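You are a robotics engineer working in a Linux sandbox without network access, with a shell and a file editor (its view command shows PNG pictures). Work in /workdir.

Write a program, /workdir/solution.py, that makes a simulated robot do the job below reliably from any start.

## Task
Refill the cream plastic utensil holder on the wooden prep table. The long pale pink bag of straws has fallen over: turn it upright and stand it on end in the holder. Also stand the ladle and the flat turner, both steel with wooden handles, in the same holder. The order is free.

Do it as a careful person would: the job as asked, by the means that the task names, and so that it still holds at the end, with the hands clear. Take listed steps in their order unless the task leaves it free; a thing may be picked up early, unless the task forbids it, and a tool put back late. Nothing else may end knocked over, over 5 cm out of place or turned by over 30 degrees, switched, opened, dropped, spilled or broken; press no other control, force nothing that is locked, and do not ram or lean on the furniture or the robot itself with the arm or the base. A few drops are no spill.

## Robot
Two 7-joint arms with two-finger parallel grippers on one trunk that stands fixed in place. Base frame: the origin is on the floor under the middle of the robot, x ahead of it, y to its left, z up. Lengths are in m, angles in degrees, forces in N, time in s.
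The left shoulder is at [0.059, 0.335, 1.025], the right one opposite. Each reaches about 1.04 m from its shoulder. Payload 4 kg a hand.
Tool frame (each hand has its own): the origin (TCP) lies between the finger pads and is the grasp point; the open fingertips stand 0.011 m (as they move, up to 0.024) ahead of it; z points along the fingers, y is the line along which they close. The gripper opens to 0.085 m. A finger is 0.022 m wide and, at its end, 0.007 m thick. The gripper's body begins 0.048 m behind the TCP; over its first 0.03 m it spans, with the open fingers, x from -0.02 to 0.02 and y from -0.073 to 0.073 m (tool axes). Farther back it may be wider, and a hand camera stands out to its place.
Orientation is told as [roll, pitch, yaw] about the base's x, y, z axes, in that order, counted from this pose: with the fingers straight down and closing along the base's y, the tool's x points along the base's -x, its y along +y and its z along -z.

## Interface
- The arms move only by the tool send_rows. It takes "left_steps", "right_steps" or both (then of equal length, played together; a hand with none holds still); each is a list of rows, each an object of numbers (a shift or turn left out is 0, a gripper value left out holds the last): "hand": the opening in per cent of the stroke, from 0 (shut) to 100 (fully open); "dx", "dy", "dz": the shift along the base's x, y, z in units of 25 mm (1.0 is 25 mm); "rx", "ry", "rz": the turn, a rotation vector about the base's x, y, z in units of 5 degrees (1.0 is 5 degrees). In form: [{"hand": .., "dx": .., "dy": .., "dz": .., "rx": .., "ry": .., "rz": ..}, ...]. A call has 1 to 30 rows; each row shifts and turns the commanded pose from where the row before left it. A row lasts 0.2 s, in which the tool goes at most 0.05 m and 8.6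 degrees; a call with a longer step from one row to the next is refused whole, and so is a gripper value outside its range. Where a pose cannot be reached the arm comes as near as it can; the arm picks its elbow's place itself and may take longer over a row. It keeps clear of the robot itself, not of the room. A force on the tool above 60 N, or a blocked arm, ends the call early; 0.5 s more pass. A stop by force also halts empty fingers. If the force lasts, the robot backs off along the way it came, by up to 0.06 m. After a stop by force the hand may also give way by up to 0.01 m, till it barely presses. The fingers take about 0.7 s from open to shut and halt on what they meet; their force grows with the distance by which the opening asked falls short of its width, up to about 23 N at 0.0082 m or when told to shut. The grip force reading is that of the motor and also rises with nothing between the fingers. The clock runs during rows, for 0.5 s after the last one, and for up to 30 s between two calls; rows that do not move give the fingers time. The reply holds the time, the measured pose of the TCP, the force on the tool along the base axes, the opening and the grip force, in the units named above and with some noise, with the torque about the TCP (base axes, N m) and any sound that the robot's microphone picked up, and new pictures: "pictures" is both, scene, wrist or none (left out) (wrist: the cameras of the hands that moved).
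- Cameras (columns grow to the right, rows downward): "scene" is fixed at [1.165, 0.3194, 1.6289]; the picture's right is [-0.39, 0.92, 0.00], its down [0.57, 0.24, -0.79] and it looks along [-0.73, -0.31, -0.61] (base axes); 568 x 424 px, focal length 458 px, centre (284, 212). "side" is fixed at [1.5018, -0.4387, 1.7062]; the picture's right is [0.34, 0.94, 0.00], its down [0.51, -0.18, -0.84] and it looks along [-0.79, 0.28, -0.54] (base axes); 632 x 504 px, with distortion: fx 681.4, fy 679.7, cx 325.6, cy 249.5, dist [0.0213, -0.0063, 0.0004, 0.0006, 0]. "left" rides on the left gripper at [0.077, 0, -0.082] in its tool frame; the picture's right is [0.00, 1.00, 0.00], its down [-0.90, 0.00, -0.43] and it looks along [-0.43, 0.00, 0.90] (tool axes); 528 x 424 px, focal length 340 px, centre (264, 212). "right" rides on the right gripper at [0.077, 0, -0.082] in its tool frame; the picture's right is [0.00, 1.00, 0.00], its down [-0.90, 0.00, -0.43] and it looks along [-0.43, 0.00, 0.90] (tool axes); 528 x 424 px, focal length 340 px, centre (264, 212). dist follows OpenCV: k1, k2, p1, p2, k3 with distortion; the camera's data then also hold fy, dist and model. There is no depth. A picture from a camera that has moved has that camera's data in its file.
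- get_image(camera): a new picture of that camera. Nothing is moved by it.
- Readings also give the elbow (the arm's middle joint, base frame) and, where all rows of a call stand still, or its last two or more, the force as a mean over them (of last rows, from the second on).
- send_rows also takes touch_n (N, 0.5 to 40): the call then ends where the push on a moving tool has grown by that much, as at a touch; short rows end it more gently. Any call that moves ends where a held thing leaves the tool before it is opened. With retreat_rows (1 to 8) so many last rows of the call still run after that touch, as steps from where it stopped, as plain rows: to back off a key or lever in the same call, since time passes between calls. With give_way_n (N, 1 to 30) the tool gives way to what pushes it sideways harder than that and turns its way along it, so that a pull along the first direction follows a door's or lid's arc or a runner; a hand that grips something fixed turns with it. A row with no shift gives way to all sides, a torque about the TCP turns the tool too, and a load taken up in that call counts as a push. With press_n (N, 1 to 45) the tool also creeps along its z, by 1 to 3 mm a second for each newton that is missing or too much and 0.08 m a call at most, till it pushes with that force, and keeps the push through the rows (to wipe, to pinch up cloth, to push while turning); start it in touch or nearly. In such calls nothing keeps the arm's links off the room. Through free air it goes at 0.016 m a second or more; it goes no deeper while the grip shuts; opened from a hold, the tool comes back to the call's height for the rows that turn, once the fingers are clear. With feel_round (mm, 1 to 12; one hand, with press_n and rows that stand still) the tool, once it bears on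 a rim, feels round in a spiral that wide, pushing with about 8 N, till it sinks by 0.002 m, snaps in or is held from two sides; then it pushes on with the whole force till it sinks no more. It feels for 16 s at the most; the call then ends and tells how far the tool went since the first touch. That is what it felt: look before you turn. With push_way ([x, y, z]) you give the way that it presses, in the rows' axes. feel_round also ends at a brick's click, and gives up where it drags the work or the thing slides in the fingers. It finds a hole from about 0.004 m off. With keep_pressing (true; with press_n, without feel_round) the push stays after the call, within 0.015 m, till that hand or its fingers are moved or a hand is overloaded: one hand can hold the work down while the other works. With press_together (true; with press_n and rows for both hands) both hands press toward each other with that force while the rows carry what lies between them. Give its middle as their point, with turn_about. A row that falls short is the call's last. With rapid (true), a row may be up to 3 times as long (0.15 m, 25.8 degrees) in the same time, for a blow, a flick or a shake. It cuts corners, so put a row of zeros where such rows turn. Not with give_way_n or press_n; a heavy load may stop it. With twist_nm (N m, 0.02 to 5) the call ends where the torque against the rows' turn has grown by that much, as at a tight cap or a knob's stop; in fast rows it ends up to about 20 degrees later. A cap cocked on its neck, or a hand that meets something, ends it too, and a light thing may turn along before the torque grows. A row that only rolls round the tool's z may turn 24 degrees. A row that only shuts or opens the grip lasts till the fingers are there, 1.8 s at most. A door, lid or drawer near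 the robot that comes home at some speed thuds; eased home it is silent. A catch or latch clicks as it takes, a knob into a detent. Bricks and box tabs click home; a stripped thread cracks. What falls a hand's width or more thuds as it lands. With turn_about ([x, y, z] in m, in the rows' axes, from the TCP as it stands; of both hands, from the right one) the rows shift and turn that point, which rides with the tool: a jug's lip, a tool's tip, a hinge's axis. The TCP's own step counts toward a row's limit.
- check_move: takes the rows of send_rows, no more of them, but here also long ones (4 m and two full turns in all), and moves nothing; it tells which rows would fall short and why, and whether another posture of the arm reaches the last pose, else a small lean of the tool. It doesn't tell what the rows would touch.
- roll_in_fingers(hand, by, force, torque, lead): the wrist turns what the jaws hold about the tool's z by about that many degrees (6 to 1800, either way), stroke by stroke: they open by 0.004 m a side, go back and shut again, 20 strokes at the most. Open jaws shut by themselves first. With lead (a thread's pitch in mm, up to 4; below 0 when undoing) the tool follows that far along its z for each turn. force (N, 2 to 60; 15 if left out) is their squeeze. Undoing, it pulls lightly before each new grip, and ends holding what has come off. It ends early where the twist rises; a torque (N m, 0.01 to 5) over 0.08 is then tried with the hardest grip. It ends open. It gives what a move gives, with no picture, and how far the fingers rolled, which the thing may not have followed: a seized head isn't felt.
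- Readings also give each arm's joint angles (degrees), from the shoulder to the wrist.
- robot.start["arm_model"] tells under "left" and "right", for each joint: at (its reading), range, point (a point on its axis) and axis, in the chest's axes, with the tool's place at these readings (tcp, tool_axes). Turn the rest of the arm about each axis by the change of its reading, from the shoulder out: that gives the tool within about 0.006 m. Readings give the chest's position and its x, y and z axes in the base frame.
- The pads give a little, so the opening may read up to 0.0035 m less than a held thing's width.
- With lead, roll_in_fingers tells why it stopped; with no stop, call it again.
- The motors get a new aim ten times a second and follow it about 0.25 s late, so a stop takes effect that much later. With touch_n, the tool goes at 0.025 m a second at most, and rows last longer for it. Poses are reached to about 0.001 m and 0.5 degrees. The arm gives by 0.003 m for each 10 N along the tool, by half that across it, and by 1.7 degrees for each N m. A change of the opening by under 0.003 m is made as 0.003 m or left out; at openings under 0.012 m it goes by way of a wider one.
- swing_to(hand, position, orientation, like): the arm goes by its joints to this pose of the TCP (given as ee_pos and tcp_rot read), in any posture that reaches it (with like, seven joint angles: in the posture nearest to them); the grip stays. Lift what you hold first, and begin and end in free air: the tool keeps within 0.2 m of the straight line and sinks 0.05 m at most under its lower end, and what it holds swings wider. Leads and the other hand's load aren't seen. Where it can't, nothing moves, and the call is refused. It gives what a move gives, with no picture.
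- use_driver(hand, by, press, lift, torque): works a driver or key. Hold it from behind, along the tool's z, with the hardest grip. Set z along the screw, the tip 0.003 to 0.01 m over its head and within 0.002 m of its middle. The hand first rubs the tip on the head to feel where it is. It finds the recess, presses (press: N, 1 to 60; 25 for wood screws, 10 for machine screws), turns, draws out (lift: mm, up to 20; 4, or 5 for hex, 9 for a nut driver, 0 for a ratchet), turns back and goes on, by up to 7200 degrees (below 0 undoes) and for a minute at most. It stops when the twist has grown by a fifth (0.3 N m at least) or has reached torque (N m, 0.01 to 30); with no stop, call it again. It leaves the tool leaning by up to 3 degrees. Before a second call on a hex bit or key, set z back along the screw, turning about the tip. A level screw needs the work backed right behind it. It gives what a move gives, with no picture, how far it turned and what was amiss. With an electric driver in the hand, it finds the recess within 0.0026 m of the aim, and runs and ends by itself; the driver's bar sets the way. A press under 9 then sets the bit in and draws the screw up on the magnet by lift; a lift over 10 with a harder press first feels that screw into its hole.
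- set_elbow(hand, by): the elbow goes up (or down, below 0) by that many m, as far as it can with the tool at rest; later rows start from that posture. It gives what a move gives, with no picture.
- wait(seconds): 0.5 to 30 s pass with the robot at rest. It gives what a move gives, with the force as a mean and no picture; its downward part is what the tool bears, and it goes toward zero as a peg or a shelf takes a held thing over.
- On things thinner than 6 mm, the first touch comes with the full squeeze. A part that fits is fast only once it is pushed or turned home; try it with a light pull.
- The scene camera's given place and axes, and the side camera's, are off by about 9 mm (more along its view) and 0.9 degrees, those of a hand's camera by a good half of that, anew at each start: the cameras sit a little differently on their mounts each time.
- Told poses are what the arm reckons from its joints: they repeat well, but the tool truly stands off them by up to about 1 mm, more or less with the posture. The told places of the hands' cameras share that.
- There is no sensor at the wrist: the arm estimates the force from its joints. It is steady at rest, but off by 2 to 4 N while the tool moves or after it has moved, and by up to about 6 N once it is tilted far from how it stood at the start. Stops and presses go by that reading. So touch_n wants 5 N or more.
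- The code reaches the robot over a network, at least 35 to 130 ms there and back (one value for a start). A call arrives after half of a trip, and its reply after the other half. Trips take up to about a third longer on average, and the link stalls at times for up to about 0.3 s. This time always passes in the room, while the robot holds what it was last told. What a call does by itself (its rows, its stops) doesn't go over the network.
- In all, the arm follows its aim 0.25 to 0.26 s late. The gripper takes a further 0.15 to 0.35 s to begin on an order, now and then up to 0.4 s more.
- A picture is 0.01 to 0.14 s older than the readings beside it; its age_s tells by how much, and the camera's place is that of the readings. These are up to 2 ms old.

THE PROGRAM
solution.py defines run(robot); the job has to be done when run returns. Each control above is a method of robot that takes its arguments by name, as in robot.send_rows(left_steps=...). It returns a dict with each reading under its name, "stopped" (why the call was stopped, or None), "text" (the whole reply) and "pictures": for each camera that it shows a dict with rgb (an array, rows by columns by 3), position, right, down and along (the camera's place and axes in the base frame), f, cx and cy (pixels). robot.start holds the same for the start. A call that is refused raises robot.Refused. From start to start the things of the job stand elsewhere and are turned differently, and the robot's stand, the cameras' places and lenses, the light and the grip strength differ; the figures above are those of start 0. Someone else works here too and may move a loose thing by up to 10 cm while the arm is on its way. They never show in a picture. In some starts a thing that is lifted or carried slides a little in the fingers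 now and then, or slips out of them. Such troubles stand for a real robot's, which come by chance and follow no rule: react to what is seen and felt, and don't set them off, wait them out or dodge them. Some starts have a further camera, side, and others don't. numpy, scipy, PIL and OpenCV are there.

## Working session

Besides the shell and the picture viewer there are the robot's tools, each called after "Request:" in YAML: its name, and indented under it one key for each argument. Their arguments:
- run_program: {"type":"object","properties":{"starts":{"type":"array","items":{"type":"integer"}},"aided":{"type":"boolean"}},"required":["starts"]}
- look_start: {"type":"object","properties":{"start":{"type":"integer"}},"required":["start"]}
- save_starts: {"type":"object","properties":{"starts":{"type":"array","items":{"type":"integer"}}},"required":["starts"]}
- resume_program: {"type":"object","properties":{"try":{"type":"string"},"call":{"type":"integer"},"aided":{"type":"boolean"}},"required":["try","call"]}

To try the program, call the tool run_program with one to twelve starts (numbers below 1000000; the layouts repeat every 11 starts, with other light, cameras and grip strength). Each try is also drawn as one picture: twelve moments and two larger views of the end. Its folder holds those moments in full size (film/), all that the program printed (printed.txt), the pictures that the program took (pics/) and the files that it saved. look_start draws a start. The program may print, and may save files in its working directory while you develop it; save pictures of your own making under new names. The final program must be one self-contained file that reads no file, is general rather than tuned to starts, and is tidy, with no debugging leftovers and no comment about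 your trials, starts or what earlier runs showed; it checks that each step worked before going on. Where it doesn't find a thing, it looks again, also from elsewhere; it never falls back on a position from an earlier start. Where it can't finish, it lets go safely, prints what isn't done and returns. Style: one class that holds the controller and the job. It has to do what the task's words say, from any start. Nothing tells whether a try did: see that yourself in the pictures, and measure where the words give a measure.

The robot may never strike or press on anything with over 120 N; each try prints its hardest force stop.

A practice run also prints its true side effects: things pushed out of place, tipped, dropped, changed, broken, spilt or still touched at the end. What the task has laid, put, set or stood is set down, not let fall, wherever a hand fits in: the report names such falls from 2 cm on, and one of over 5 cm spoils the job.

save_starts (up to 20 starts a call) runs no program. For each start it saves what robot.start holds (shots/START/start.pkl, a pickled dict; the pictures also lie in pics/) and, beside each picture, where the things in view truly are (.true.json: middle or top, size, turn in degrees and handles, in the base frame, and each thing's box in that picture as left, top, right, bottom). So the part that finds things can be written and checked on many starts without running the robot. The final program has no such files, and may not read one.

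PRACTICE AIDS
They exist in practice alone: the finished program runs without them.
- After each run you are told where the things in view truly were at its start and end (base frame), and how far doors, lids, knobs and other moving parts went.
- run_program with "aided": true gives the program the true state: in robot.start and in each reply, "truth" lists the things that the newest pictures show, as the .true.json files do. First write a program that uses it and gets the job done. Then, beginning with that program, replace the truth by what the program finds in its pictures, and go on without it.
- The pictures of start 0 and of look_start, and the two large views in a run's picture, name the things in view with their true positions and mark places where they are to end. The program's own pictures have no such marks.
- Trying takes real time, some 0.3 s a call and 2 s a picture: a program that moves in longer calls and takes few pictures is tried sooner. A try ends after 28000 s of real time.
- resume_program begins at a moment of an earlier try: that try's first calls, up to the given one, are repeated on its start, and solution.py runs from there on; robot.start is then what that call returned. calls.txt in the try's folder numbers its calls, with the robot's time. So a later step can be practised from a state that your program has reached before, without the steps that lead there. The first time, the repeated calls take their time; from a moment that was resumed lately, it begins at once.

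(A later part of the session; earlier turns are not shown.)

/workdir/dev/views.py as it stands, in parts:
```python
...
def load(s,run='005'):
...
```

```bash
cd /workdir && cat dev/p2_see.py
```

```text
    # ---------------------------------------------------------------- pictures

    def look(self, camera):
        reply = self.robot.get_image(camera=camera)
        self.log.append(dict(cam=camera, pic=reply["pictures"][camera], truth=reply.get("truth"), holder=self.holder, by=__import__("sys")._getframe(1).f_code.co_name, holding=self.holding, st={k: v for k, v in self.now.items() if k not in ("pictures", "text")}))  # DEV
        return self.make_view(camera, reply["pictures"][camera])

    def make_view(self, camera, picture):
        """A picture with its camera's corrected pose and the maps that the finders use."""
        told = shift(picture["position"])
        told[:3, :3] = np.c_[picture["right"], picture["down"], picture["along"]]
        view = {"camera": camera, "rgb": picture["rgb"], "pose": told @ self.mount_error[camera],
                "f": picture["f"], "centre": np.array([picture["cx"], picture["cy"]]) - 0.5}
        view["clear"] = np.float32(self.hands_in(view) == 0)
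        logs = np.log(cv2.GaussianBlur(np.float32(picture["rgb"]), (0, 0), 0.8) + 8)
        light, red, blue = logs[..., 1], logs[..., 0] - logs[..., 1], logs[..., 2] - logs[..., 1]
        view["colour"] = np.dstack([light, 2 * red, 2 * blue])
        view["edges"] = self.edge_tensor(view["colour"])
        lit = (light > np.log(60)) & (red < 0.6)
        wood = lit & (red > 0.1) & (red + blue < 0.05) & (blue < -0.15)
        view["wood"] = np.float32(wood)
        view["pink"] = np.float32(lit & (red > 0.04) & (blue > -0.13) & (red + blue > 0.055))
        view["grey"] = np.float32(lit * np.clip((0.4 - np.abs(red - blue)) / 0.25, 0, 1))
        darker, redder, bluer = (channel - np.median(channel[wood] if wood.any() else channel)
                                 for channel in (-light, red, blue))
        strange = ((darker > 0.9) | (redder > 0.3) | ((darker > 0.5) & (redder < 0.03))
                   | ((redder < -0.07) & ((darker > 0.15) | (bluer < 0))))
        view["clutter"] = cv2.morphologyEx(np.float32(strange), cv2.MORPH_CLOSE, np.ones((9, 9)))
        return view

    def hands_in(self, view):
        """The mask of what the two hands hide in a view."""
        mask = np.zeros(view["rgb"].shape[:2], np.uint8)
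        for hand in HANDS:
            if hand == view["camera"]:
                half, tip = self.opening(hand) / 2, fingertip(self.opening(hand))
                finger = np.r_[box((-0.012, 0.012), (half, half + 0.014), (tip, tip - 0.04)),
                               box((-0.02, 0.02), (half, half + 0.035), (tip - 0.04,)),
                               box((-0.02, 0.02), (0.005, 0.075), (-0.06,))]
                tool = view["pose"] @ np.linalg.inv(CAMERA_MOUNT @ self.mount_error[hand])
                parts = [place(tool, finger * [1, side, 1]) for side in (1, -1)]
            else:
                parts = [place(self.pose(hand), box(*span.T)) for span in gripper_boxes(self.opening(hand))]
            for part in parts:
                if place(np.linalg.inv(view["pose"]), part)[:, 2].min() > 0.01:
                    mask |= silhouette(view, part)
        return cv2.dilate(mask, np.ones((9, 9)))

    @staticmethod
    def edge_tensor(colour):
        """The products (xx, xy, yy) of the colour gradients, summed over the channels."""
        across = cv2.Sobel(colour, cv2.CV_32F, 1, 0, scale=1 / 8)
        down = cv2.Sobel(colour, cv2.CV_32F, 0, 1, scale=1 / 8)
        return np.dstack([(across ** 2).sum(2), (across * down).sum(2), (down ** 2).sum(2)])

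    def calibrate(self, hand, views):
        """Find how the camera sits on its mount from features that several views share."""
        sift, features = cv2.SIFT_create(contrastThreshold=0.015), []
        for view in views:
            mask = cv2.erode(np.uint8(view["clear"]), np.ones((31, 31)))
            spots, codes = sift.detectAndCompute(cv2.cvtColor(view["rgb"], cv2.COLOR_RGB2GRAY), mask)
            rays = (np.array([spot.pt for spot in spots]) - view["centre"]) / view["f"]
            features.append((np.c_[rays, np.ones(len(rays))], codes))
        matches = [(i, j, features[i][0][best.queryIdx], features[j][0][best.trainIdx])
                   for i, j in itertools.combinations(range(len(views)), 2)
                   for best, second in cv2.BFMatcher().knnMatch(features[i][1], features[j][1], k=2)
                   if best.distance < 0.75 * second.distance]
        first, second, rays_first, rays_second = map(np.array, zip(*matches))
        poses = np.array([view["pose"] for view in views])

        def error_pose(values):
            pose = shift(values[:3])
            pose[:3, :3] = Rotation.from_rotvec(values[3:]).as_matrix()
            return pose

        def misses(values):
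            true = poses @ error_pose(values)
            one = np.einsum("nij,nj->ni", true[first, :3, :3], rays_first)
            other = np.einsum("nij,nj->ni", true[second, :3, :3], rays_second)
            baseline = true[second, :3, 3] - true[first, :3, 3]
            normals = np.c_[np.cross(baseline, one), np.cross(baseline, other)]
            return views[0]["f"] * (normals[:, :3] * other).sum(1) / np.linalg.norm(normals, axis=1)

        values = np.zeros(6)
        for pixels in (5, 2, 0.7, 0.4):
            keep = np.abs(misses(values)) < 5 * pixels
            values = optimize.least_squares(lambda v: np.r_[misses(v)[keep], 50 * v], values,
                                            loss="cauchy", f_scale=pixels, x_scale=0.01).x
        self.mount_error[hand] = self.mount_error[hand] @ error_pose(values)
        for view in views:
            view["pose"] = view["pose"] @ error_pose(values)

    def align_scene_camera(self):
        """Shift the fixed camera so that it sees the holder where the hand cameras found it."""
        view = self.look("scene")
        right, down = view["pose"][:3, :2].T
        starts = [shift(a * right + b * down) @ self.holder
                  for a, b in itertools.product(np.linspace(-0.03, 0.03, 7), repeat=2)]
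        support, seen = self.best_fit([view], "holder", starts, lambda _: self.shifts(right, down))
        offset = view["pose"][:3, :3].T @ (self.holder[:3, 3] - seen[:3, 3])
        self.trace("scene", support, offset)  # DEV
        self.mount_error["scene"] = self.mount_error["scene"] @ shift(offset)

    def without_holder(self, view):
        """The view with the holder masked, for finding what lies on the table."""
        hidden = cv2.dilate(silhouette(view, place(self.holder, PARTS["holder"][0])), np.ones((5, 5)))
        return dict(view, clear=view["clear"] * (hidden == 0))

    def from_above(self, views, height, read):
        """The mean of what read(view, pixels) gives over a level plane, and the views per cell."""
        cells = self.cells + (self.table + height) * Z
        total, count = 0, 0
        for view in views:
            pixels = project(view, cells)
            seen = cv2.erode(np.float32(sample(view["clear"], pixels) > 0.99), np.ones((3, 3)))
            total = total + np.atleast_3d(read(view, pixels)) * seen[..., None]
            count = count + seen
        return total / np.maximum(count, 1)[..., None], count

    def sweep(self, views, height, edges, tones, yaws):
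        """The best few places (spot, yaw) for a flat pattern of edges and grey or coloured spots.

        edges holds (x, y, bearing of the edge) and tones (x, y, weight of greyness).
        """
        def read(view, pixels):
            xx, xy, yy = cv2.split(self.edge_tensor(sample(view["colour"], pixels)))
            strength = xx + yy + 0.03 ** 2
            return np.dstack([(xx - yy) / strength, 2 * xy / strength, sample(view["grey"], pixels)])

        maps = cv2.split(cv2.GaussianBlur(self.from_above(views, height, read)[0], (0, 0), 0.7))
        half = int(np.hypot(*np.r_[edges, tones][:, :2].T).max() / CELL) + 2
        best = np.full(maps[0].shape, -np.inf)
        best_yaw = np.zeros_like(best)
        for yaw in yaws:
            doubled = np.radians(2 * (edges[:, 2] + yaw))
            layers = ((edges, np.cos(doubled) / len(edges)), (edges, -np.sin(doubled) / len(edges)),
                      (tones, tones[:, 2]))
            score = 0
            for image, (spots, weights) in zip(maps, layers):
                kernel = np.zeros((2 * half + 1, 2 * half + 1), np.float32)
                index = np.rint(spots[:, :2] @ turn(Z, yaw)[:2, :2].T / CELL).astype(int) + half
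                np.add.at(kernel, tuple(index.T), weights)
                score = score + cv2.filter2D(image, -1, kernel, borderType=cv2.BORDER_CONSTANT)
            best_yaw[score > best] = yaw
            best = np.maximum(best, score)
        peaks = np.argwhere(best == ndimage.maximum_filter(best, 9))
        peaks = peaks[np.argsort(-best[tuple(peaks.T)])[:5]]
        return [(self.cells[i, j] + self.table * Z, best_yaw[i, j]) for i, j in peaks]

    @staticmethod
    def outline(view, name, pose):
        """Points along the outline of each part of a thing, their image normals and their parts."""
        points, normals, owners = [], [], []
        for index, part in enumerate(PARTS[name]):
            corners = place(pose, part)
            corners = corners[cv2.convexHull(project(view, corners), returnPoints=False)[:, 0]]
            loop = np.r_[corners, corners[:1]]
            run = np.r_[0, np.cumsum(np.linalg.norm(np.diff(loop, axis=0), axis=1))]
            stops = np.arange(0.002, run[-1], 0.005)
            points.append(np.column_stack([np.interp(stops, run, axis) for axis in loop.T]))
            along = np.diff(project(view, loop), axis=0)[np.searchsorted(run, stops) - 1]
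            normals.append(unit(along[:, ::-1] * [1, -1] + 1e-9))
            owners.append(np.full(len(stops), index))
        return np.concatenate(points), np.concatenate(normals), np.concatenate(owners)

    def fit_edges(self, views, name, pose, twists, reaches):
        """Pull a thing's outline onto the pictures' edges, moving it only by the given twists.

        A twist is (shift, rotation, point turned about). Returns the pose and, for each part, how
        many points of its outline lie on an edge and how many are visible.
        """
        for reach in reaches:
            offsets = np.arange(-reach, reach + 0.1, 0.5)
            found = []
            for view in views:
                points, normals, owners = self.outline(view, name, pose)
                pixels = project(view, points)
                probes = pixels[:, None] + offsets[:, None] * normals[:, None]
                nx, ny = normals.T
                tensor = sample(view["edges"], probes)
                across = (tensor * np.c_[nx * nx, 2 * nx * ny, ny * ny][:, None]).sum(2)
                edge = np.sqrt(np.maximum(2 * across - tensor[..., 0] - tensor[..., 2], 0))
                crest = (edge > np.roll(edge, 1, 1)) & (edge >= np.roll(edge, -1, 1))
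                crest[:, [0, -1]] = False
                merit = crest * edge / (edge + 0.03) * np.exp(-(offsets / reach) ** 2)
                best = merit.argmax(1)
                strength = (crest * edge)[np.arange(len(best)), best]
                slopes = [((project(view, points + 1e-3 * (move + np.cross(spin, points - about)))
                            - pixels) * normals).sum(1) * 1e3 for move, spin, about in twists]
                seen = sample(view["clear"], probes).min(1) > 0.99
                if name != "holder":
                    inside = np.abs(place(np.linalg.inv(self.holder), points)) < [*OUTER, RIM]
                    seen &= ~inside.all(1)
                found.append(np.column_stack([offsets[best], strength, owners, *slopes])[seen])
            found = np.concatenate(found)
            miss, strength, owners, slopes = *found[:, :3].T, found[:, 3:]
            steps = np.zeros(len(twists))
            for _ in range(5):
                left = miss - slopes @ steps
                weight = strength ** 2 / (strength ** 2 + 0.02 ** 2) / (1 + (4 * left / reach) ** 2)
                steps = np.linalg.solve(slopes.T * weight @ slopes + 1e3 * np.eye(len(twists)),
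                                        slopes.T * weight @ miss)
            for step, (move, spin, about) in zip(steps, twists):
                motion = turn(spin, np.degrees(step), about) if spin.any() else shift(step * move)
                pose = motion @ pose
        hit = (np.abs(left) < 1.3) & (strength > 0.012)
        return pose, np.array([(hit[owners == part].sum(), (owners == part).sum())
                               for part in range(len(PARTS[name]))])

    def best_fit(self, views, name, starts, twists):
        """The best fit from any of the starting poses: how well the edges bear it out, and its pose."""
        def fitted(pose, reaches):
            pose, counts = self.fit_edges(views, name, pose, twists(pose), reaches)
            hits, seen = counts[counts[:, 1] >= min(12, counts[:, 1].max())].T
            shares = hits / np.maximum(seen, 20)
            return min(shares.mean(), 1.5 * shares.min()), pose

        if len(starts) > 4:
            rough = sorted((fitted(pose, (6, 3)) for pose in starts), key=lambda fit: -fit[0])
            starts = [pose for _, pose in rough[:4]]
        return max((fitted(pose, (10, 6, 4, 3, 2, 2)) for pose in starts), key=lambda fit: fit[0])

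    @staticmethod
    def shifts(*ways):
        return [(way, 0 * way, 0 * way) for way in ways]

    def flat_twists(self, pose):
        """The ways in which a thing can move on the table."""
        return self.shifts(X, Y) + [(0 * Z, Z, place(pose, 0.15 * Z))]

    def pink_points(self, views, points):
        """Those of a grid of points that two views or more show as pink, and none as anything else."""
        pink, seen = 0, 0
        for view in views:
            pixels = project(view, points.reshape(len(points), -1, 3))
            clear = sample(view["clear"], pixels) > 0.99
            pink, seen = pink + clear * (sample(view["pink"], pixels) > 0.5), seen + clear
        return points.reshape(-1, 3)[((pink == seen) & (pink >= 2)).ravel()]

    # ---------------------------------------------------------------- finding things

    def find_holder(self, views):
        """Update the holder's pose. Returns how far it has moved."""
        old = self.holder
        support, pose = (0, None) if old is None else self.best_fit(views, "holder", [old], self.flat_twists)
        if support < 0.7:
            a, b = (OUTER + INNER) / 2
            edges = np.array([(x, y, 0) for x in np.linspace(-0.065, 0.065, 27) for y in (-b, b)]
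                             + [(x, y, 90) for y in np.linspace(-0.04, 0.04, 17) for x in (-a, a)])
            tones = np.array([(x, y, 0.3 / len(edges)) for x, y, _ in edges])
            starts = [frame(spot, Z, level(yaw))
                      for spot, yaw in self.sweep(views, RIM, edges, tones, range(0, 180, 5))]
            support, pose = max((support, pose), self.best_fit(views, "holder", starts, self.flat_twists),
                                key=lambda fit: fit[0])
        self.trace("holder", support, pose[:3, 3], bearing(pose[:3, 0]))  # DEV
        if support < 0.4:
            raise RuntimeError("the holder is not to be seen")
        if old is not None and pose[:3, 0] @ old[:3, 0] < 0:
            pose = pose @ turn(Z, 180)
        self.holder = pose
        return 0 if old is None else apart(old, pose)

    def find_table(self, views):
        """Measure the table's height under the holder, and its outline."""
        self.holder = self.fit_edges(views, "holder", self.holder, self.shifts(X, Y, Z), (6, 3, 2))[0]
        self.table = self.holder[2, 3]
        wood = self.from_above(views, 0, lambda view, pixels: sample(view["wood"], pixels))[0]
        labels = ndimage.label(ndimage.binary_opening(wood[..., 0] > 0.7, iterations=4))[0]
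        top = self.cells[labels == np.bincount(labels[labels > 0]).argmax()]
        self.table_edge = spatial.ConvexHull(top[:, :2]).equations
        self.trace("table", self.table)  # DEV

    def over_table(self, points, margin):
        return (points[:, :2] @ self.table_edge[:, :2].T + self.table_edge[:, 2]).max(1) < -margin

    def find_utensils(self, views):
        """The poses of the utensils that lie on the table in these views, by name."""
        views = [self.without_holder(view) for view in views]
        handle, shaft = np.linspace(0.005, 0.095, 19), np.linspace(-0.11, -0.005, 22)
        edges = np.array([(x, y, 0) for x in handle for y in (-0.009, 0.009)]
                         + [(x, y, 0) for x in shaft for y in (-0.004, 0.004)])
        tones = np.array([(x, 0, 1 / 44) for x in shaft] + [(x, 0, -1 / 76) for x in handle]
                         + [(x, y, -1 / 176) for x in shaft for y in (-0.012, 0.012)])
        fits = []
        for spot, yaw in self.sweep(views, 0.005, edges, tones, range(0, 360, 4)):
            for name, face in (("turner", 1), ("ladle", 1), ("ladle", -1)):
                pose = frame(spot + 0.004 * Z, level(yaw), face * Z)
                pose = pose @ shift((HANDLE_LENGTH - LENGTH[name]) * Z)
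                if face < 0:
                    pose = pose @ turn(Y, 4.8, LENGTH[name] * Z)
                fits.append((*self.best_fit(views, name, [pose], self.flat_twists), name))
        found = {}
        for support, pose, name in sorted(fits, key=lambda fit: -fit[0]):
            taken = any(np.linalg.norm(pose[:3, 3] - other[:3, 3]) < 0.04 for other in found.values())
            if support > 0.55 and name not in found and not taken:
                found[name] = pose
                self.trace(name, support, pose[2, 0], place(pose, LENGTH[name] / 2 * Z), bearing(-pose[:3, 2]))  # DEV
        return found

    def find_bag(self, views, guess=None):
        """The pose of the bag lying on the table, or None. Its empty, paler end is the top."""
        def read(view, pixels):
            pink = sample(view["pink"], pixels)
            return np.dstack([pink, pink * sample(view["colour"], pixels)[..., 1:].sum(2)])

        maps = self.from_above([self.without_holder(view) for view in views], 0.018, read)[0]
        mask = ndimage.binary_opening(ndimage.binary_closing(maps[..., 0] > 0.5), iterations=2)
        labels = ndimage.label(mask)[0]
        for label in np.argsort(-np.bincount(labels.ravel())[1:])[:3] + 1:
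            spots = self.cells[labels == label] + (self.table + 0.015) * Z
            along = np.linalg.svd(spots - spots.mean(0), full_matrices=False)[2][0]
            run = spots @ along
            low, high = np.percentile(run, [0.5, 99.5])
            fuller = np.average(run, weights=maps[labels == label][:, 1]) - (low + high) / 2
            if 0.14 < high - low < 0.23 and 0.025 < len(spots) * CELL ** 2 / (high - low) < 0.08:
                if (-fuller if guess is None else along @ guess[:3, 2]) < 0:
                    along, run, high = -along, -run, -low
                top = spots[run > high - 0.04].mean(0)
                top += (high + 0.012 - top @ along) * along
                self.trace("bag", np.ptp(run), fuller, top - 0.095 * along, bearing(along))  # DEV
                return frame(top - LENGTH["bag"] * along, along, Z)
        return None

    def find_clutter(self, views):
        """Points that fill the other things on the table: what the views do not see through."""
        spots = self.cells[::4, ::4].reshape(-1, 3)
        spots = spots[self.over_table(spots, 0.01)]
        points = spots[:, None] + (self.table + np.arange(0.01, 0.26, 0.02))[:, None] * Z
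        hits, seen = 0, 0
        for view in map(self.without_holder, views):
            known = sum(silhouette(view, place(pose, part))
                        for name, pose in self.lying.items() for part in PARTS[name])
            clutter = view["clutter"] * (cv2.dilate(np.uint8(known + 0 * view["clear"]), np.ones((9, 9))) == 0)
            pixels = project(view, points)
            clear = sample(view["clear"], pixels) > 0.99
            hits, seen = hits + clear * (sample(clutter, pixels) > 0.5), seen + clear
        solid = (seen >= 3) & (hits >= 0.75 * seen)
        solid &= np.cumsum(~solid, axis=1) <= 3
        return points[np.cumsum(solid[:, ::-1], axis=1)[:, ::-1] > 0]

    def find_in_hand(self, views, name, hand, grip):
        """How a utensil sits in the fingers now: it may have slid or swung between the pads."""
        tool = self.pose(hand)
        pads, hinge = place(tool, 0.018 * Z), tool[:3, 1]

        def twists(pose):
            return self.shifts(pose[:3, 2]) + [(0 * Z, hinge, pads)]

        support, pose = self.best_fit(views, name, [tool @ grip], twists)
        if support < 0.65:
            starts = [turn(hinge, angle, pads) @ tool @ grip @ shift(slide * Z)
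                      for angle in range(-45, 46, 3) for slide in (-0.03, -0.015, 0, 0.015)]
            support, pose = self.best_fit(views, name, [pose, *starts], twists)
        self.trace("in hand", name, support, between(tool @ grip, pose)[:3, 3], np.degrees(difference(tool @ grip, pose)[1] @ hinge))  # DEV
        return between(tool, pose) if support > 0.4 else None

    def find_bag_in_air(self, views, centre):
        """Points in the part of the bag that is outside the holder, near the given place."""
        grid = np.mgrid[-0.16:0.16:0.005, -0.16:0.16:0.005, -0.25:0.05:0.005].transpose(1, 2, 3, 0)
        points = self.pink_points(views, centre + grid)
        inside = np.abs(place(np.linalg.inv(self.holder), points)) < [*OUTER, RIM + 0.005]
        return points[~inside.all(1)]

    def find_standing(self, views, name):
        """A thing's pose in the holder's frame if the views show it standing there, else None."""
        expected = self.standing.get(name)
        if name == "bag":
            mouth = np.mgrid[-0.068:0.068:0.004, -0.043:0.043:0.004, 0.12:0.2:0.004]
            mouth = place(self.holder, mouth.transpose(1, 2, 3, 0))
            tops = self.pink_points([view for view in views if view["pose"][2, 2] < -0.8], mouth)
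            self.trace("bag in holder", len(tops), place(np.linalg.inv(self.holder), tops).mean(0) if len(tops) else None)  # DEV
            if len(tops) < 40:
                return None
            top = place(np.linalg.inv(self.holder), tops.mean(0)) * [1, 1, 0]
            return frame(0.7 * top + FLOOR * Z, 0.3 * top + 0.16 * Z, X)

        def twists(pose):
            top = place(pose, (LENGTH[name] - 0.04) * Z)
            return self.shifts(X, Y) + [(0 * Z, axis, top) for axis in (X, Y)]

        fits = [(0, None)]
        if expected is not None:
            fits.append(self.best_fit(views, name, [self.holder @ expected], twists))
        if fits[-1][0] < 0.6:
            rim = SURFACE["holder"][SURFACE["holder"][:, 2] > RIM - 0.001] * [0.88, 0.82, 1]
            starts = [self.holder @ frame(foot, spot - foot, spot * [1, 1, 0])
                      for spot in rim for foot in (spot * [share, share, 0] for share in (0.5, -0.4))]
            fits.append(self.best_fit(views, name, [pose for pose in starts if self.is_free(name, pose)], twists))
        support, pose = max(fits, key=lambda fit: fit[0])
        self.trace(name, "in holder", support, between(self.holder, pose)[:3, 3], between(self.holder, pose)[:3, 2])  # DEV
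        return between(self.holder, pose) if support > 0.55 and self.is_free(name, pose) else None

    def is_free(self, name, pose):
        """Whether a handle at this pose is another than those known to stand in the holder."""
        handle = place(pose, 0.25 * Z)
        return all(np.linalg.norm(place(self.holder @ known, 0.25 * Z) - handle) > 0.012
                   for other, known in self.standing.items() if other not in (name, "bag"))
```

```bash
cd /workdir && cat dev/p3_plan.py dev/p4_job.py
```

```text
    # ---------------------------------------------------------------- planning

    def obstacles(self, *left_out):
        """Points on everything that is on the table, but for the named things."""
        poses = {name: self.holder @ pose for name, pose in self.standing.items()}
        poses.update(self.lying, holder=self.holder)
        return np.concatenate([self.clutter] + [place(pose, SURFACE[name]) for name, pose in poses.items()
                                                if name not in left_out and pose is not None])

    def is_clear(self, start, poses, name=None, grip=None):
        """Whether a hand, and what it holds, keep clear of the tall things along a path."""
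        tall = self.obstacles(name)
        tall = tall[tall[:, 2] > self.table + 0.1]
        for before, after in zip([start, *poses], poses):
            for tool in (blend(before, after, share) for share in (0.25, 0.5, 0.75, 1)):
                if clearance(tool, STROKE, tall) < 0.012:
                    return False
                if name and spatial.distance.cdist(place(tool @ grip, SURFACE[name][::6]),
                                                   tall[::2]).min(initial=1) < 0.02:
                    return False
        return True

    def grasp(self, name, pose, distance, tilt, camera_side):
        """The tool's pose with the fingertips round a lying thing, at a distance from its top."""
        along = unit(pose[:3, 2] * [1, 1, 0])
        spot = place(pose, (LENGTH[name] - distance) * Z) - (0.011 if name == "bag" else 0.002) * Z
        tool = turn(np.cross(Z, along), tilt, spot) @ frame(spot + 0.024 * Z, -Z, camera_side * along)
        return raised(tool, 0.011 * np.sin(np.radians(abs(tilt))))

    def top_grasps(self, name):
        """Grasps (distance, tilt, camera side, cost) by which a thing can be stood in the holder."""
        if name == "bag":
            return [(0.023, 0, 1, 0)]
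        return [(0.035, tilt, 1, abs(tilt - 20) / 100) for tilt in (0, 10, 20, 30)]

    def middle_grasps(self, name):
        """Grasps by which a thing can be laid down elsewhere."""
        distances = (0.1, 0.08, 0.12, 0.06, 0.14) if name == "bag" else (0.085, 0.05, 0.02, 0.13, 0.17)
        return [(distance, tilt, side, 0.15 * rank + abs(tilt) / 100)
                for rank, distance in enumerate(distances) for tilt in (0, 15, -15) for side in (1, -1)]

    def picks(self, name, grasps, least_gap):
        """The options for taking up a lying thing."""
        options, obstacles = [], self.obstacles(name)
        for *shape, cost in grasps:
            tool = self.grasp(name, self.lying[name], *shape)
            gap = clearance(tool, APPROACH[name], obstacles)
            if gap > least_gap:
                options.append(([raised(tool, HOVER), tool, raised(tool, HOVER)],
                                cost + 40 * max(0, 0.025 - gap),
                                {"shape": tuple(shape), "grip": between(tool, self.lying[name])}))
        return sorted(options, key=lambda option: option[1])[:6]

    def slots(self, name):
        """Poses in the holder's frame in which a thing will stay standing, each with a cost.

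        The bag stands at one end. A utensil stands on its head at the other end and leans on a
        long wall; the ladle leans best with its bowl open to the middle.
        """
        if name == "bag":
            return [(turn(Z, end) @ shift([0.045, 0, RIM - 0.022]) @ turn(Y, 5)
                     @ frame(-0.171 * Z, Z, -X), 0) for end in (0, 180)]
        others = np.concatenate([np.empty((0, 3))] + [place(pose, SURFACE[other])
                                                      for other, pose in self.standing.items()])
        slots = []
        for wall, swing, face in itertools.product((1, -1), (0, 15, -15, 30, -30), (1, -1)):
            outward = level(90 * wall + swing)
            lean = 6 if name == "turner" else 8 if face < 0 else 13
            pose = turn(np.cross(Z, outward), lean) @ frame(0 * Z, Z, face * outward)
            pose = raised(pose, FLOOR - place(pose, SURFACE[name])[:, 2].min())
            points = place(pose, SURFACE[name])
            at_rim = place(pose, box((-0.004, 0.004), (-0.009, 0.009), (RIM - pose[2, 3],)))
            pose[1, 3] = wall * (INNER[1] - 0.0015 - (wall * at_rim[:, 1]).max())
            choices = []
            for along in (-0.034, -0.029, -0.024, 0.024, 0.029, 0.034):
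                low = (points + [along, pose[1, 3], 0])[points[:, 2] < 0.12]
                gaps = spatial.distance.cdist(low[:, :2], others[:, :2])
                gap = min((INNER - np.abs(low[:, :2])).min(),
                          gaps[low[:, 2:] < others[:, 2] + 0.003].min(initial=1) - 0.002)
                choices.append((gap, along))
            gap, pose[0, 3] = max(choices)
            slots.append((pose, 200 * max(0, 0.005 - gap) + abs(swing) / 100 + 0.4 * (lean > 10)))
        return slots

    def insertions(self, name, grip, slots):
        """The options for standing a held thing in the holder and drawing the hand away."""
        obstacles = self.obstacles(name, "holder") if name == "bag" else self.obstacles(name)
        options = []
        for slot, cost in slots:
            tool = self.holder @ slot @ np.linalg.inv(grip)
            away = raised(tool, 0.05) if name == "bag" else tool @ shift(-0.07 * Z)
            gap = min(clearance(pose, 0.045, obstacles) for pose in (tool, away))
            near_wall = (tool[:3, 2] * [1, 1, 0]) @ (self.holder @ slot)[:3, 2] < 0
            if gap > 0.003:
                options.append(([raised(tool, ENTRY), tool, away, raised(away, 0.13)],
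                                cost + 40 * max(0, 0.012 - gap) + (name == "ladle" and near_wall),
                                {"slot": slot, "grip": grip}))
        return options

    def layings(self, name, grip):
        """The options for laying a held thing down nearby, where its top is easy to take."""
        pose, obstacles = self.lying[name], self.obstacles(name)
        ground = spatial.cKDTree(obstacles[:, :2])
        middle, steps = place(pose, LENGTH[name] / 2 * Z), np.linspace(-0.18, 0.18, 13)
        changes = [(5 * np.hypot(x, y) + 5 * max(x, 0) + abs(yaw) / 200, x, y, yaw)
                   for x, y, yaw in itertools.product(steps, steps, range(-150, 181, 30))]
        options = []
        for cost, x, y, yaw in sorted(changes):
            laid = shift([x, y, 0]) @ turn(Z, yaw, middle) @ pose
            points, tool = place(laid, SURFACE[name][::4]), laid @ np.linalg.inv(grip)
            if (cost > 0 and self.over_table(points, 0.025).all()
                    and ground.query(points[:, :2])[0].min() > 0.025
                    and clearance(tool, APPROACH[name], obstacles) > 0.015
                    and clearance(self.grasp(name, laid, *self.top_grasps(name)[0][:3]),
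                                  APPROACH[name], obstacles) > 0.035):
                options.append(([raised(tool, HOVER), tool, raised(tool, HOVER)], cost, {"laid": laid}))
                if len(options) == 5:
                    break
        return options

    def viewpoints(self, target, distance, elevations):
        """Tool poses whose camera looks at the target, upright or upside down."""
        for yaw, elevation, roll in itertools.product(range(0, 360, 15), elevations, (1, -1)):
            back = turn(level(yaw - 90), elevation)[:3, :3] @ level(yaw)
            camera = frame(target + distance * back, -back, roll * level(yaw + 90))
            yield camera @ np.linalg.inv(CAMERA_MOUNT)

    def post_watcher(self, way):
        """Put the idle hand where its camera sees the holder, and the held thing from the side."""
        hand, hinge = OTHER[way["hand"]], way["end"][:3, 1]
        goals = []
        for tool in self.viewpoints(place(self.holder, (RIM + 0.05) * Z), 0.46, (20, 32, 44)):
            side_on = abs(np.cross(Z, tool[:3, 1]) @ hinge) if "slot" in way else 1
            if side_on > 0.45:
                goals.append((tool, 2 * max(0, 0.75 - side_on) + apart(self.pose(hand), tool) / 2))
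        return self.travel(hand, goals, way["swept"])

    def choose(self, ways, name):
        """The best of the ways that is clear and within reach, with the other hand watching."""
        tries = 0
        for way in sorted(ways, key=lambda way: way["cost"])[:150]:
            *approach, carry = way["legs"]
            start = self.pose(way["hand"])
            if not self.is_clear(approach[0][-1] if approach else start, carry[:8], name, way["grip"]):
                continue
            if self.post_watcher(way) and self.in_reach(way["hand"], np.concatenate(way["legs"])):
                self.trace("way", way["hand"], way["cost"], way.get("shape"), "heading", bearing(way["end"][:3, 2]), way["slot"][:3, 3] if "slot" in way else place(way["laid"], LENGTH[name] / 2 * Z))  # DEV
                return way
            tries += 1
            if tries == 8:
                break
        return None

    def plan(self, name, picks, options):
        """Choose a hand and its whole way: to one of the picks, then to one of options(way)."""
        ways = []
        for hand in HANDS:
            distinct = {}
            for way in self.extend([self.way_so_far(hand)], lambda _: picks):
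                kind = way["shape"], way["joints"][6] > 0
                if kind not in distinct and self.is_clear(self.pose(hand), way["legs"][0][:8]):
                    distinct[kind] = way
            ways += self.extend(list(distinct.values()), options)
        return self.choose(ways, name)

    # ---------------------------------------------------------------- the job

    def tour(self, offset):
        """Pictures of the whole table from both hands."""
        self.rest()
        views = [self.look(hand) for hand in HANDS]
        for position, yaw, pitch in TOUR[1:]:
            stop = np.add(position, offset)
            self.play({hand: [self.tour_pose(hand, stop, yaw, pitch)] for hand in HANDS}, 0.9)
            views += [self.look(hand) for hand in HANDS]
        return views

    def take_stock(self):
        """Find the holder, what stands in it and what lies on the table, looking again if need be."""
        views = []
        for offset in ((0, 0, 0), (0, 0.16, 0.02), (-0.06, -0.04, 0.06)):
            first = not views and self.holder is None
            if first:
                views = [self.make_view(hand, self.robot.start["pictures"][hand]) for hand in HANDS]
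            views += self.tour(offset)
            for hand in HANDS if first else ():
                self.calibrate(hand, [view for view in views if view["camera"] == hand])
            try:
                self.find_holder(views)
            except RuntimeError:
                continue
            if self.table_edge is None:
                self.find_table(views)
                self.align_scene_camera()
            found = dict(self.find_utensils(views), bag=self.find_bag(views))
            self.lying = {name: pose for name, pose in found.items() if pose is not None}
            self.clutter = self.find_clutter(views)
            self.standing = {name: pose for name, pose in self.standing.items() if name not in self.lying}
            missing = [name for name in LENGTH if name not in self.lying]
            if not missing or self.check_standing(missing, self.look_into_holder()):
                return

    def look_into_holder(self):
        """Pictures of the holder's mouth from several sides, steeply from above."""
        views, target = [], place(self.holder, RIM * Z)
        for hand in sorted(HANDS, key=lambda hand: np.linalg.norm(self.pose(hand)[:3, 3] - target)):
            start = self.pose(hand)
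            for _ in range(2):
                goals = [(tool, apart(start, tool)) for tool in self.viewpoints(target, 0.3, (65, 78))
                         if all(np.linalg.norm((tool @ CAMERA_MOUNT - view["pose"])[:3, 3]) > 0.11
                                for view in views)]
                if self.travel(hand, goals):
                    views.append(self.look(hand))
            if len(views) >= 2:
                break
            self.travel(hand, [(start, 0)])
        return views

    def check_standing(self, names, views):
        """Note which of the named things the views show standing in the holder. Do all of them?"""
        for name in sorted(names, key=lambda name: name not in self.standing):
            pose = self.find_standing(views, name) if views else None
            self.standing.pop(name, None)
            if pose is not None:
                self.standing[name] = pose
        return all(name in self.standing for name in names)

    def look_again(self, name, hand):
        """Update the poses of a thing under the hand and of the holder. Returns how far they moved."""
        view, old = self.look(hand), self.lying[name]
        moved = self.find_holder([view, self.look(OTHER[hand])])
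        if name == "bag":
            pose = self.find_bag([view], old)
        else:
            support, pose = self.best_fit([self.without_holder(view)], name, [old], self.flat_twists)
            self.trace("again", name, support, apart(old, pose))  # DEV
            if support < 0.6:
                pose = self.find_utensils([view]).get(name)
        if pose is None:
            raise RuntimeError(f"the {name} is no longer where it was")
        self.lying[name] = pose
        top = shift((LENGTH[name] - 0.03) * Z)
        return max(moved, apart(old @ top, pose @ top))

    def pick(self, name, way, squeeze):
        """Take a lying thing up. Returns False if it or the holder has been moved meanwhile."""
        hand = way["hand"]
        self.move(hand, way["legs"][0][:8], opening=STROKE)
        for height in (0.12, 0.03):
            if self.look_again(name, hand) > 0.02:
                self.move(hand, [way["legs"][0][7]])
                return False
            tool = self.grasp(name, self.lying[name], *way["shape"])
            self.move(hand, [raised(tool, height)], opening=APPROACH[name])
        if self.feel(hand, tool) > 0.005:
            raise RuntimeError(f"the fingers met something over the {name}")
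        self.grip(hand, squeeze)
        self.holding, self.trail = (name, hand), []
        least, most = (0.0008, 0.03) if name == "bag" else (0.014, 0.022) if way["shape"][0] < HANDLE_LENGTH else (0.004, 0.012)
        if not least < self.opening(hand) < most:
            raise RuntimeError(f"the fingers did not close on the {name}")
        self.move(hand, [raised(tool, HOVER)], 0.6)
        self.move(hand, way["legs"][1][:8], 0.7)
        return True

    def aim(self, name, way):
        """Over the holder, see how the thing hangs and line it up. Returns the poses that put it in."""
        hand = way["hand"]
        for _ in range(4):
            views = [self.look(camera) for camera in (OTHER[hand], hand)]
            self.find_holder(views)
            grip = BAG_GRIP if name == "bag" else self.find_in_hand(views[:1], name, hand, way["grip"])
            if grip is None or self.opening(hand) < 0.0008:
                raise RuntimeError(f"the {name} is not seen in the hand")
            same = self.insertions(name, grip, [(way["slot"], 0)])
            if same and apart(self.pose(hand), same[0][0][0]) < 0.02:
                poses = same[0][0]
                if name == "bag":
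                    poses[0] = shift(self.bag_offset(hand, [views[0], self.look("scene")])) @ poses[0]
                return poses, way["slot"]
            slots = self.slots(name)
            way = self.choose(self.extend([self.way_so_far(hand)],
                                          lambda _: self.insertions(name, grip, slots)), name)
            if way is None:
                break
            self.move(hand, way["legs"][0][:8], 0.6)
        raise RuntimeError(f"the {name} cannot be lined up with the holder")

    def bag_offset(self, hand, views):
        """The sideways shift that brings the hanging bag's foot over the middle of the mouth."""
        tool = self.pose(hand)
        points = self.find_bag_in_air(views, tool[:3, 3]) - tool[:3, 3]
        foot = points[points[:, 2] < -0.125]
        self.trace("hang", len(points), len(foot), foot.mean(0) @ np.c_[level(bearing(tool[:3, 2])), tool[:3, 1], Z] if len(foot) else None, np.percentile(points[:, 2], 1) if len(points) else None)  # DEV
        if len(foot) < 100 or np.linalg.norm(foot.mean(0)[:2]) > 0.06:
            raise RuntimeError("the bag does not hang straight from the hand")
        return -(foot.mean(0) @ tool[:3, 1]) * tool[:3, 1]

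    def lower_bag(self, hand, entry, goal, away):
        """Let the bag down into the holder and let go of it.

        Below the rim the fingers' linkage would wedge between the long walls, so they part only a
        little until it is out.
        """
        self.move(hand, [entry, raised(entry, -0.08), raised(goal, 0.045)], 0.3)
        views = [self.look(camera) for camera in (OTHER[hand], "scene")]
        outside = self.find_bag_in_air(views, goal[:3, 3] + 0.1 * Z)
        outside = np.abs(place(np.linalg.inv(self.holder), outside))[:, :2] > OUTER + 0.005
        self.trace("outside", len(outside), outside.any(1).sum())  # DEV
        if outside.any(1).sum() > 60 or self.feel(hand, goal) > 0.012:
            raise RuntimeError("the bag did not go into the holder")
        self.holding = None
        self.grip(hand, 0.0125)
        self.move(hand, [raised(goal, 0.018)], 0.15)
        self.grip(hand, 0.03)
        self.move(hand, [away], 0.2)

    def lower_utensil(self, hand, entry, goal, away):
        """Let a utensil down until its head bears on the holder's floor, and let go of it."""
        self.move(hand, [entry], 0.3)
        if self.feel(hand, raised(goal, -0.015)) > 0.05:
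            raise RuntimeError("something is in the way in the holder")
        self.holding = None
        self.grip(hand, 0.045)
        self.move(hand, [raised(away, self.pose(hand)[2, 3] - goal[2, 3] + 0.005)], 0.4)

    def put_in(self, name):
        """One try at standing a thing in the holder, or at making it ready to be taken."""
        slots = self.slots(name)

        def plan():
            return self.plan(name, picks, lambda way: self.insertions(
                name, BAG_GRIP if name == "bag" else way["grip"], slots))

        picks = self.picks(name, self.top_grasps(name), 0.012)
        way = plan()
        if way is None and picks:
            self.rest()
            way = plan()
        if way is None:
            self.lay_aside(name)
        elif self.pick(name, way, 0):
            hand = way["hand"]
            (entry, goal, away, above), slot = self.aim(name, way)
            (self.lower_bag if name == "bag" else self.lower_utensil)(hand, entry, goal, away)
            del self.lying[name]
            self.standing[name] = slot
            self.move(hand, [above], opening=STROKE)
            views = self.look_into_holder() if name == "bag" else [self.look(camera) for camera in HANDS]
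            if not self.check_standing([name], views):
                raise RuntimeError(f"the {name} is not seen in the holder")

    def lay_aside(self, name):
        """Lay a thing down where there is room to take it by its top."""
        way = self.plan(name, self.picks(name, self.middle_grasps(name), 0),
                        lambda way: self.layings(name, way["grip"]))
        if way is None:
            raise RuntimeError(f"there is no way to take the {name}")
        if self.pick(name, way, 0.02 if name == "bag" else 0):
            hand, (_, down, up) = way["hand"], way["poses"]
            self.move(hand, [raised(down, 0.05)], 0.6)
            self.feel(hand, down)
            self.holding = None
            self.grip(hand, APPROACH[name])
            self.move(hand, [up])
            self.lying[name] = way["laid"]

    def let_go(self):
        """After trouble: lay what is still in the hand back where it came from."""
        if self.holding:
            (name, hand), self.holding = self.holding, None
            if self.trail and self.opening(hand) > 0.0008:
                self.play({hand: [*self.trail[:0:-1], raised(self.trail[0], 0.1)]}, 0.6)
                self.feel(hand, self.trail[0])
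            if not self.trail or self.opening(hand) > 0.0008:
                self.grip(hand, APPROACH[name])

    def work(self):
        tries = dict.fromkeys(LENGTH, 0)
        self.take_stock()
        while todo := [name for name in LENGTH if name in self.lying and tries[name] < 8]:
            if todo[0] in SKIP: tries[todo[0]] = 9; continue  # DEV
            tries[todo[0]] += 1
            self.trace("==", todo[0], "real", __import__("time").time() - self.began)  # DEV
            try:
                self.put_in(todo[0])
            except (RuntimeError, self.robot.Refused) as trouble:
                print(f"Trouble with the {todo[0]}: {trouble}")
                self.let_go()
                self.take_stock()
        self.rest()
        undone = [name for name in LENGTH if name not in self.standing]
        print("Not standing in the holder: " + ", ".join(undone) if undone else "All three stand in the holder.")


def run(robot):
    return dev_run(robot)  # DEV
    Refill(robot).work()
```

```bash
cd /workdir && ls shots shots/0 shots/0/pics; python3 - <<'E'
import json,glob,pickle
f=sorted(glob.glob('shots/0/pics/*.true.json'))[0]
print(json.dumps(json.load(open(f)))[:2500])
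s=pickle.load(open('shots/0/start.pkl','rb'))
print(s.keys())
E
cat dev/tsee.py | head -60; cat dev/kin.py | head -40
```

```text
shots:
0
1
10
11
12
13
14
15
16
17
18
19
2
3
4
5
6
7
8
9

shots/0:
pics
start.pkl

shots/0/pics:
000_left.json
000_left.png
000_left.true.json
000_right.json
000_right.png
000_right.true.json
000_scene.json
000_scene.png
000_scene.true.json
000_side.json
000_side.png
000_side.true.json
{"time_s": 0.0, "things": [{"name": "ladle", "centre": [0.58, 0.342, 0.793], "size": [0.284, 0.068, 0.026], "yaw": 90.0, "tilt": 0, "foot_top_z": [0.78, 0.806], "box": [251, 215, 443, 256]}, {"name": "turner", "centre": [0.47, 0.34, 0.784], "size": [0.3, 0.066, 0.009], "yaw": 90.0, "tilt": 1, "foot_top_z": [0.778, 0.79], "box": [242, 136, 462, 182]}, {"name": "straw bag", "centre": [0.526, -0.31, 0.795], "size": [0.06, 0.034, 0.19], "yaw": 169.0, "tilt": 92, "foot_top_z": [0.773, 0.818]}, {"name": "utensil holder", "centre": [0.471, 0.02, 0.885], "size": [0.15, 0.1, 0.21], "yaw": 82.0, "tilt": 0, "foot_top_z": [0.78, 0.99], "box": [0, 120, 175, 289]}]}
dict_keys(['stopped', 'text', 'clock', 'left_ee_pos', 'left_tcp_rot', 'left_force', 'left_ft_torque', 'left_opening', 'left_grasp_force', 'left_joint angles', 'left_elbow', 'right_ee_pos', 'right_tcp_rot', 'right_force', 'right_ft_torque', 'right_opening', 'right_grasp_force', 'right_joint angles', 'right_elbow', 'chest position', 'chest axes', 'pictures', 'arm_model'])
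import pickle, sys, time
src=open('p0_head.py').read()+'''
CELL=0.0025
CAMERA_MOUNT = frame(np.array([0.077, 0, -0.082]), np.array([-0.43, 0, 0.903]), Y)
class Job:
    def __init__(self):
        self.mount_error={h:np.eye(4) for h in HANDS}; self.table=0.78; self.verbose=False
        self.cells=np.stack(np.meshgrid(np.arange(0.25,0.9,CELL),np.arange(-0.8,0.8,CELL),[0],indexing='ij'),-1)[:,:,0]
    def trace(self,*a):
        if self.verbose: print('   ',*[np.round(x,3) if not isinstance(x,(str,bool,np.bool_)) else x for x in a])
'''+open('p2_see.py').read()
exec(src)
import json
for s in map(int,sys.argv[1:]):
    L=pickle.load(open(f'../runs/005_start{s}/log.pkl','rb')); j=Job(); j.verbose=len(sys.argv)==2
    T={t['name']:t for t in json.load(open(f'../shots/{s}/pics/000_scene.true.json'))['things']}
    t0=time.time()
    for h in HANDS: j.calibrate(h,[j.make_view(h,e['pic'],0.085) for e in L if e['cam']==h])
    V=[j.make_view(e['cam'],e['pic'],0.085) for e in L]; t1=time.time()
    j.holder=j.find_holder(V); t2=time.time()
    p,sup=j.fit_edges(V,'holder',j.holder,j.flat_twists(j.holder[:3,3])+[(Z,0*Z,Z)],(3,2,2))
    U=j.find_utensils(V); t3=time.time(); U['straw bag']=j.find_bag(V); C=j.find_clutter(V); t4=time.time()
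    print(s,'holder',((j.holder[:2,3]-T['utensil holder']['centre'][:2])*1000).round(1),round((bearing(j.holder[:3,0])-T['utensil holder']['yaw']+90)%180-90,1),sup.round(2),'z',p[2,3].round(4),np.diff([t0,t1,t2,t3,t4]).round(1))
    for n,p in U.items():
        if p is None: print('    ',n,None); continue
        c=place(p,LENGTH[n.split()[-1]]/2*Z); print('    ',n,((c[:2]-T[n]['centre'][:2])*1000).round(1),round((bearing(-p[:3,2])-T[n]['yaw']+180)%360-180,1),p[2,0].round(2))
    im=(j.from_above(V,0,lambda v,px:np.float32(sample(v['rgb'],px)))[0]).astype(np.uint8).copy()
    for p in C[np.argsort(C[:,2])]:
        k=int((p[2]-0.78)/0.25*255); cv2.circle(im,(int((p[1]+0.8)/CELL),int((p[0]-0.25)/CELL)),1,(0,k,255-k),-1)
    cv2.imwrite(f'o{s}.png',im[:,:,::-1])
import numpy as np, pickle, re, sys
sys.path.insert(0,'/workdir/dev'); from base import *
S=pickle.load(open('/workdir/shots/0/start.pkl','rb'))
M={h:{k:np.array(v) for k,v in S['arm_model'][h].items()} for h in ('left','right')}
CH=np.array(S['chest position'])
def fk(h,q):
    m=M[h]; n=len(q); R=np.tile(np.eye(3),(n,1,1)); t=np.tile(CH,(n,1)); P=[];A=[]
    for i in range(7):
        ax=m['axis'][i]/np.linalg.norm(m['axis'][i]); pt=m['point'][i]
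        P.append(R@pt+t); A.append(R@ax)
        R=R@Rot.from_rotvec((q[:,i]-np.radians(m['at'][i]))[:,None]*ax).as_matrix()
        t=P[-1]-R@pt
    return np.stack(P,1),np.stack(A,1),R@m['tcp']+t,R@m['tool_axes'].T
def step(h,q,p,R,k=0.0,W=None):
    P,A,tp,tR=fk(h,q)
    e=np.c_[p-tp,0.3*Rot.from_matrix(R@tR.transpose(0,2,1)).as_rotvec()]
    J=np.concatenate([np.cross(A,tp[:,None]-P),0.3*A],2).transpose(0,2,1)
    Jp=J.transpose(0,2,1)@np.linalg.inv(J@J.transpose(0,2,1)+1e-4*np.eye(6))
    rg=np.radians(M[h]['range']); mid=rg.mean(1); half=(rg[:,1]-rg[:,0])/2
    g=-k*((q-mid)/half)**5
    dq=(Jp@(e-(J@g[...,None])[...,0])[...,None])[...,0]+g
    return np.clip(q+dq,rg[:,0],rg[:,1]),np.linalg.norm(e,axis=1)
if __name__=='__main__':
  for run in ('002','004'):
    last={h:np.radians(S[h+'_joint angles']) for h in M}
    for l in open(f'/workdir/runs/{run}_start0/printed.txt'):
        m=re.match(r'(left|right) t .* q (\[.*?\])',l)
        if not m: continue
        h=m[1]; q1=np.radians(eval(m[2])); q0=last[h]; last[h]=q1
        _,_,p,R=fk(h,np.array([q0,q1])); rv=Rot.from_matrix(R[1]@R[0].T).as_rotvec()
        out=[]
        for k in (0,0.01,0.03):
            q=q0[None].copy()
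            for s in np.linspace(0,1,41)[1:]:
                q,e=step(h,q,(p[0]+s*(p[1]-p[0]))[None],(Rot.from_rotvec(s*rv).as_matrix()@R[0])[None],k)
            out.append(np.degrees(q[0]-q1)[[0,2,6]].round(0))
        print(h,np.degrees(q1).round(0),*out)
```

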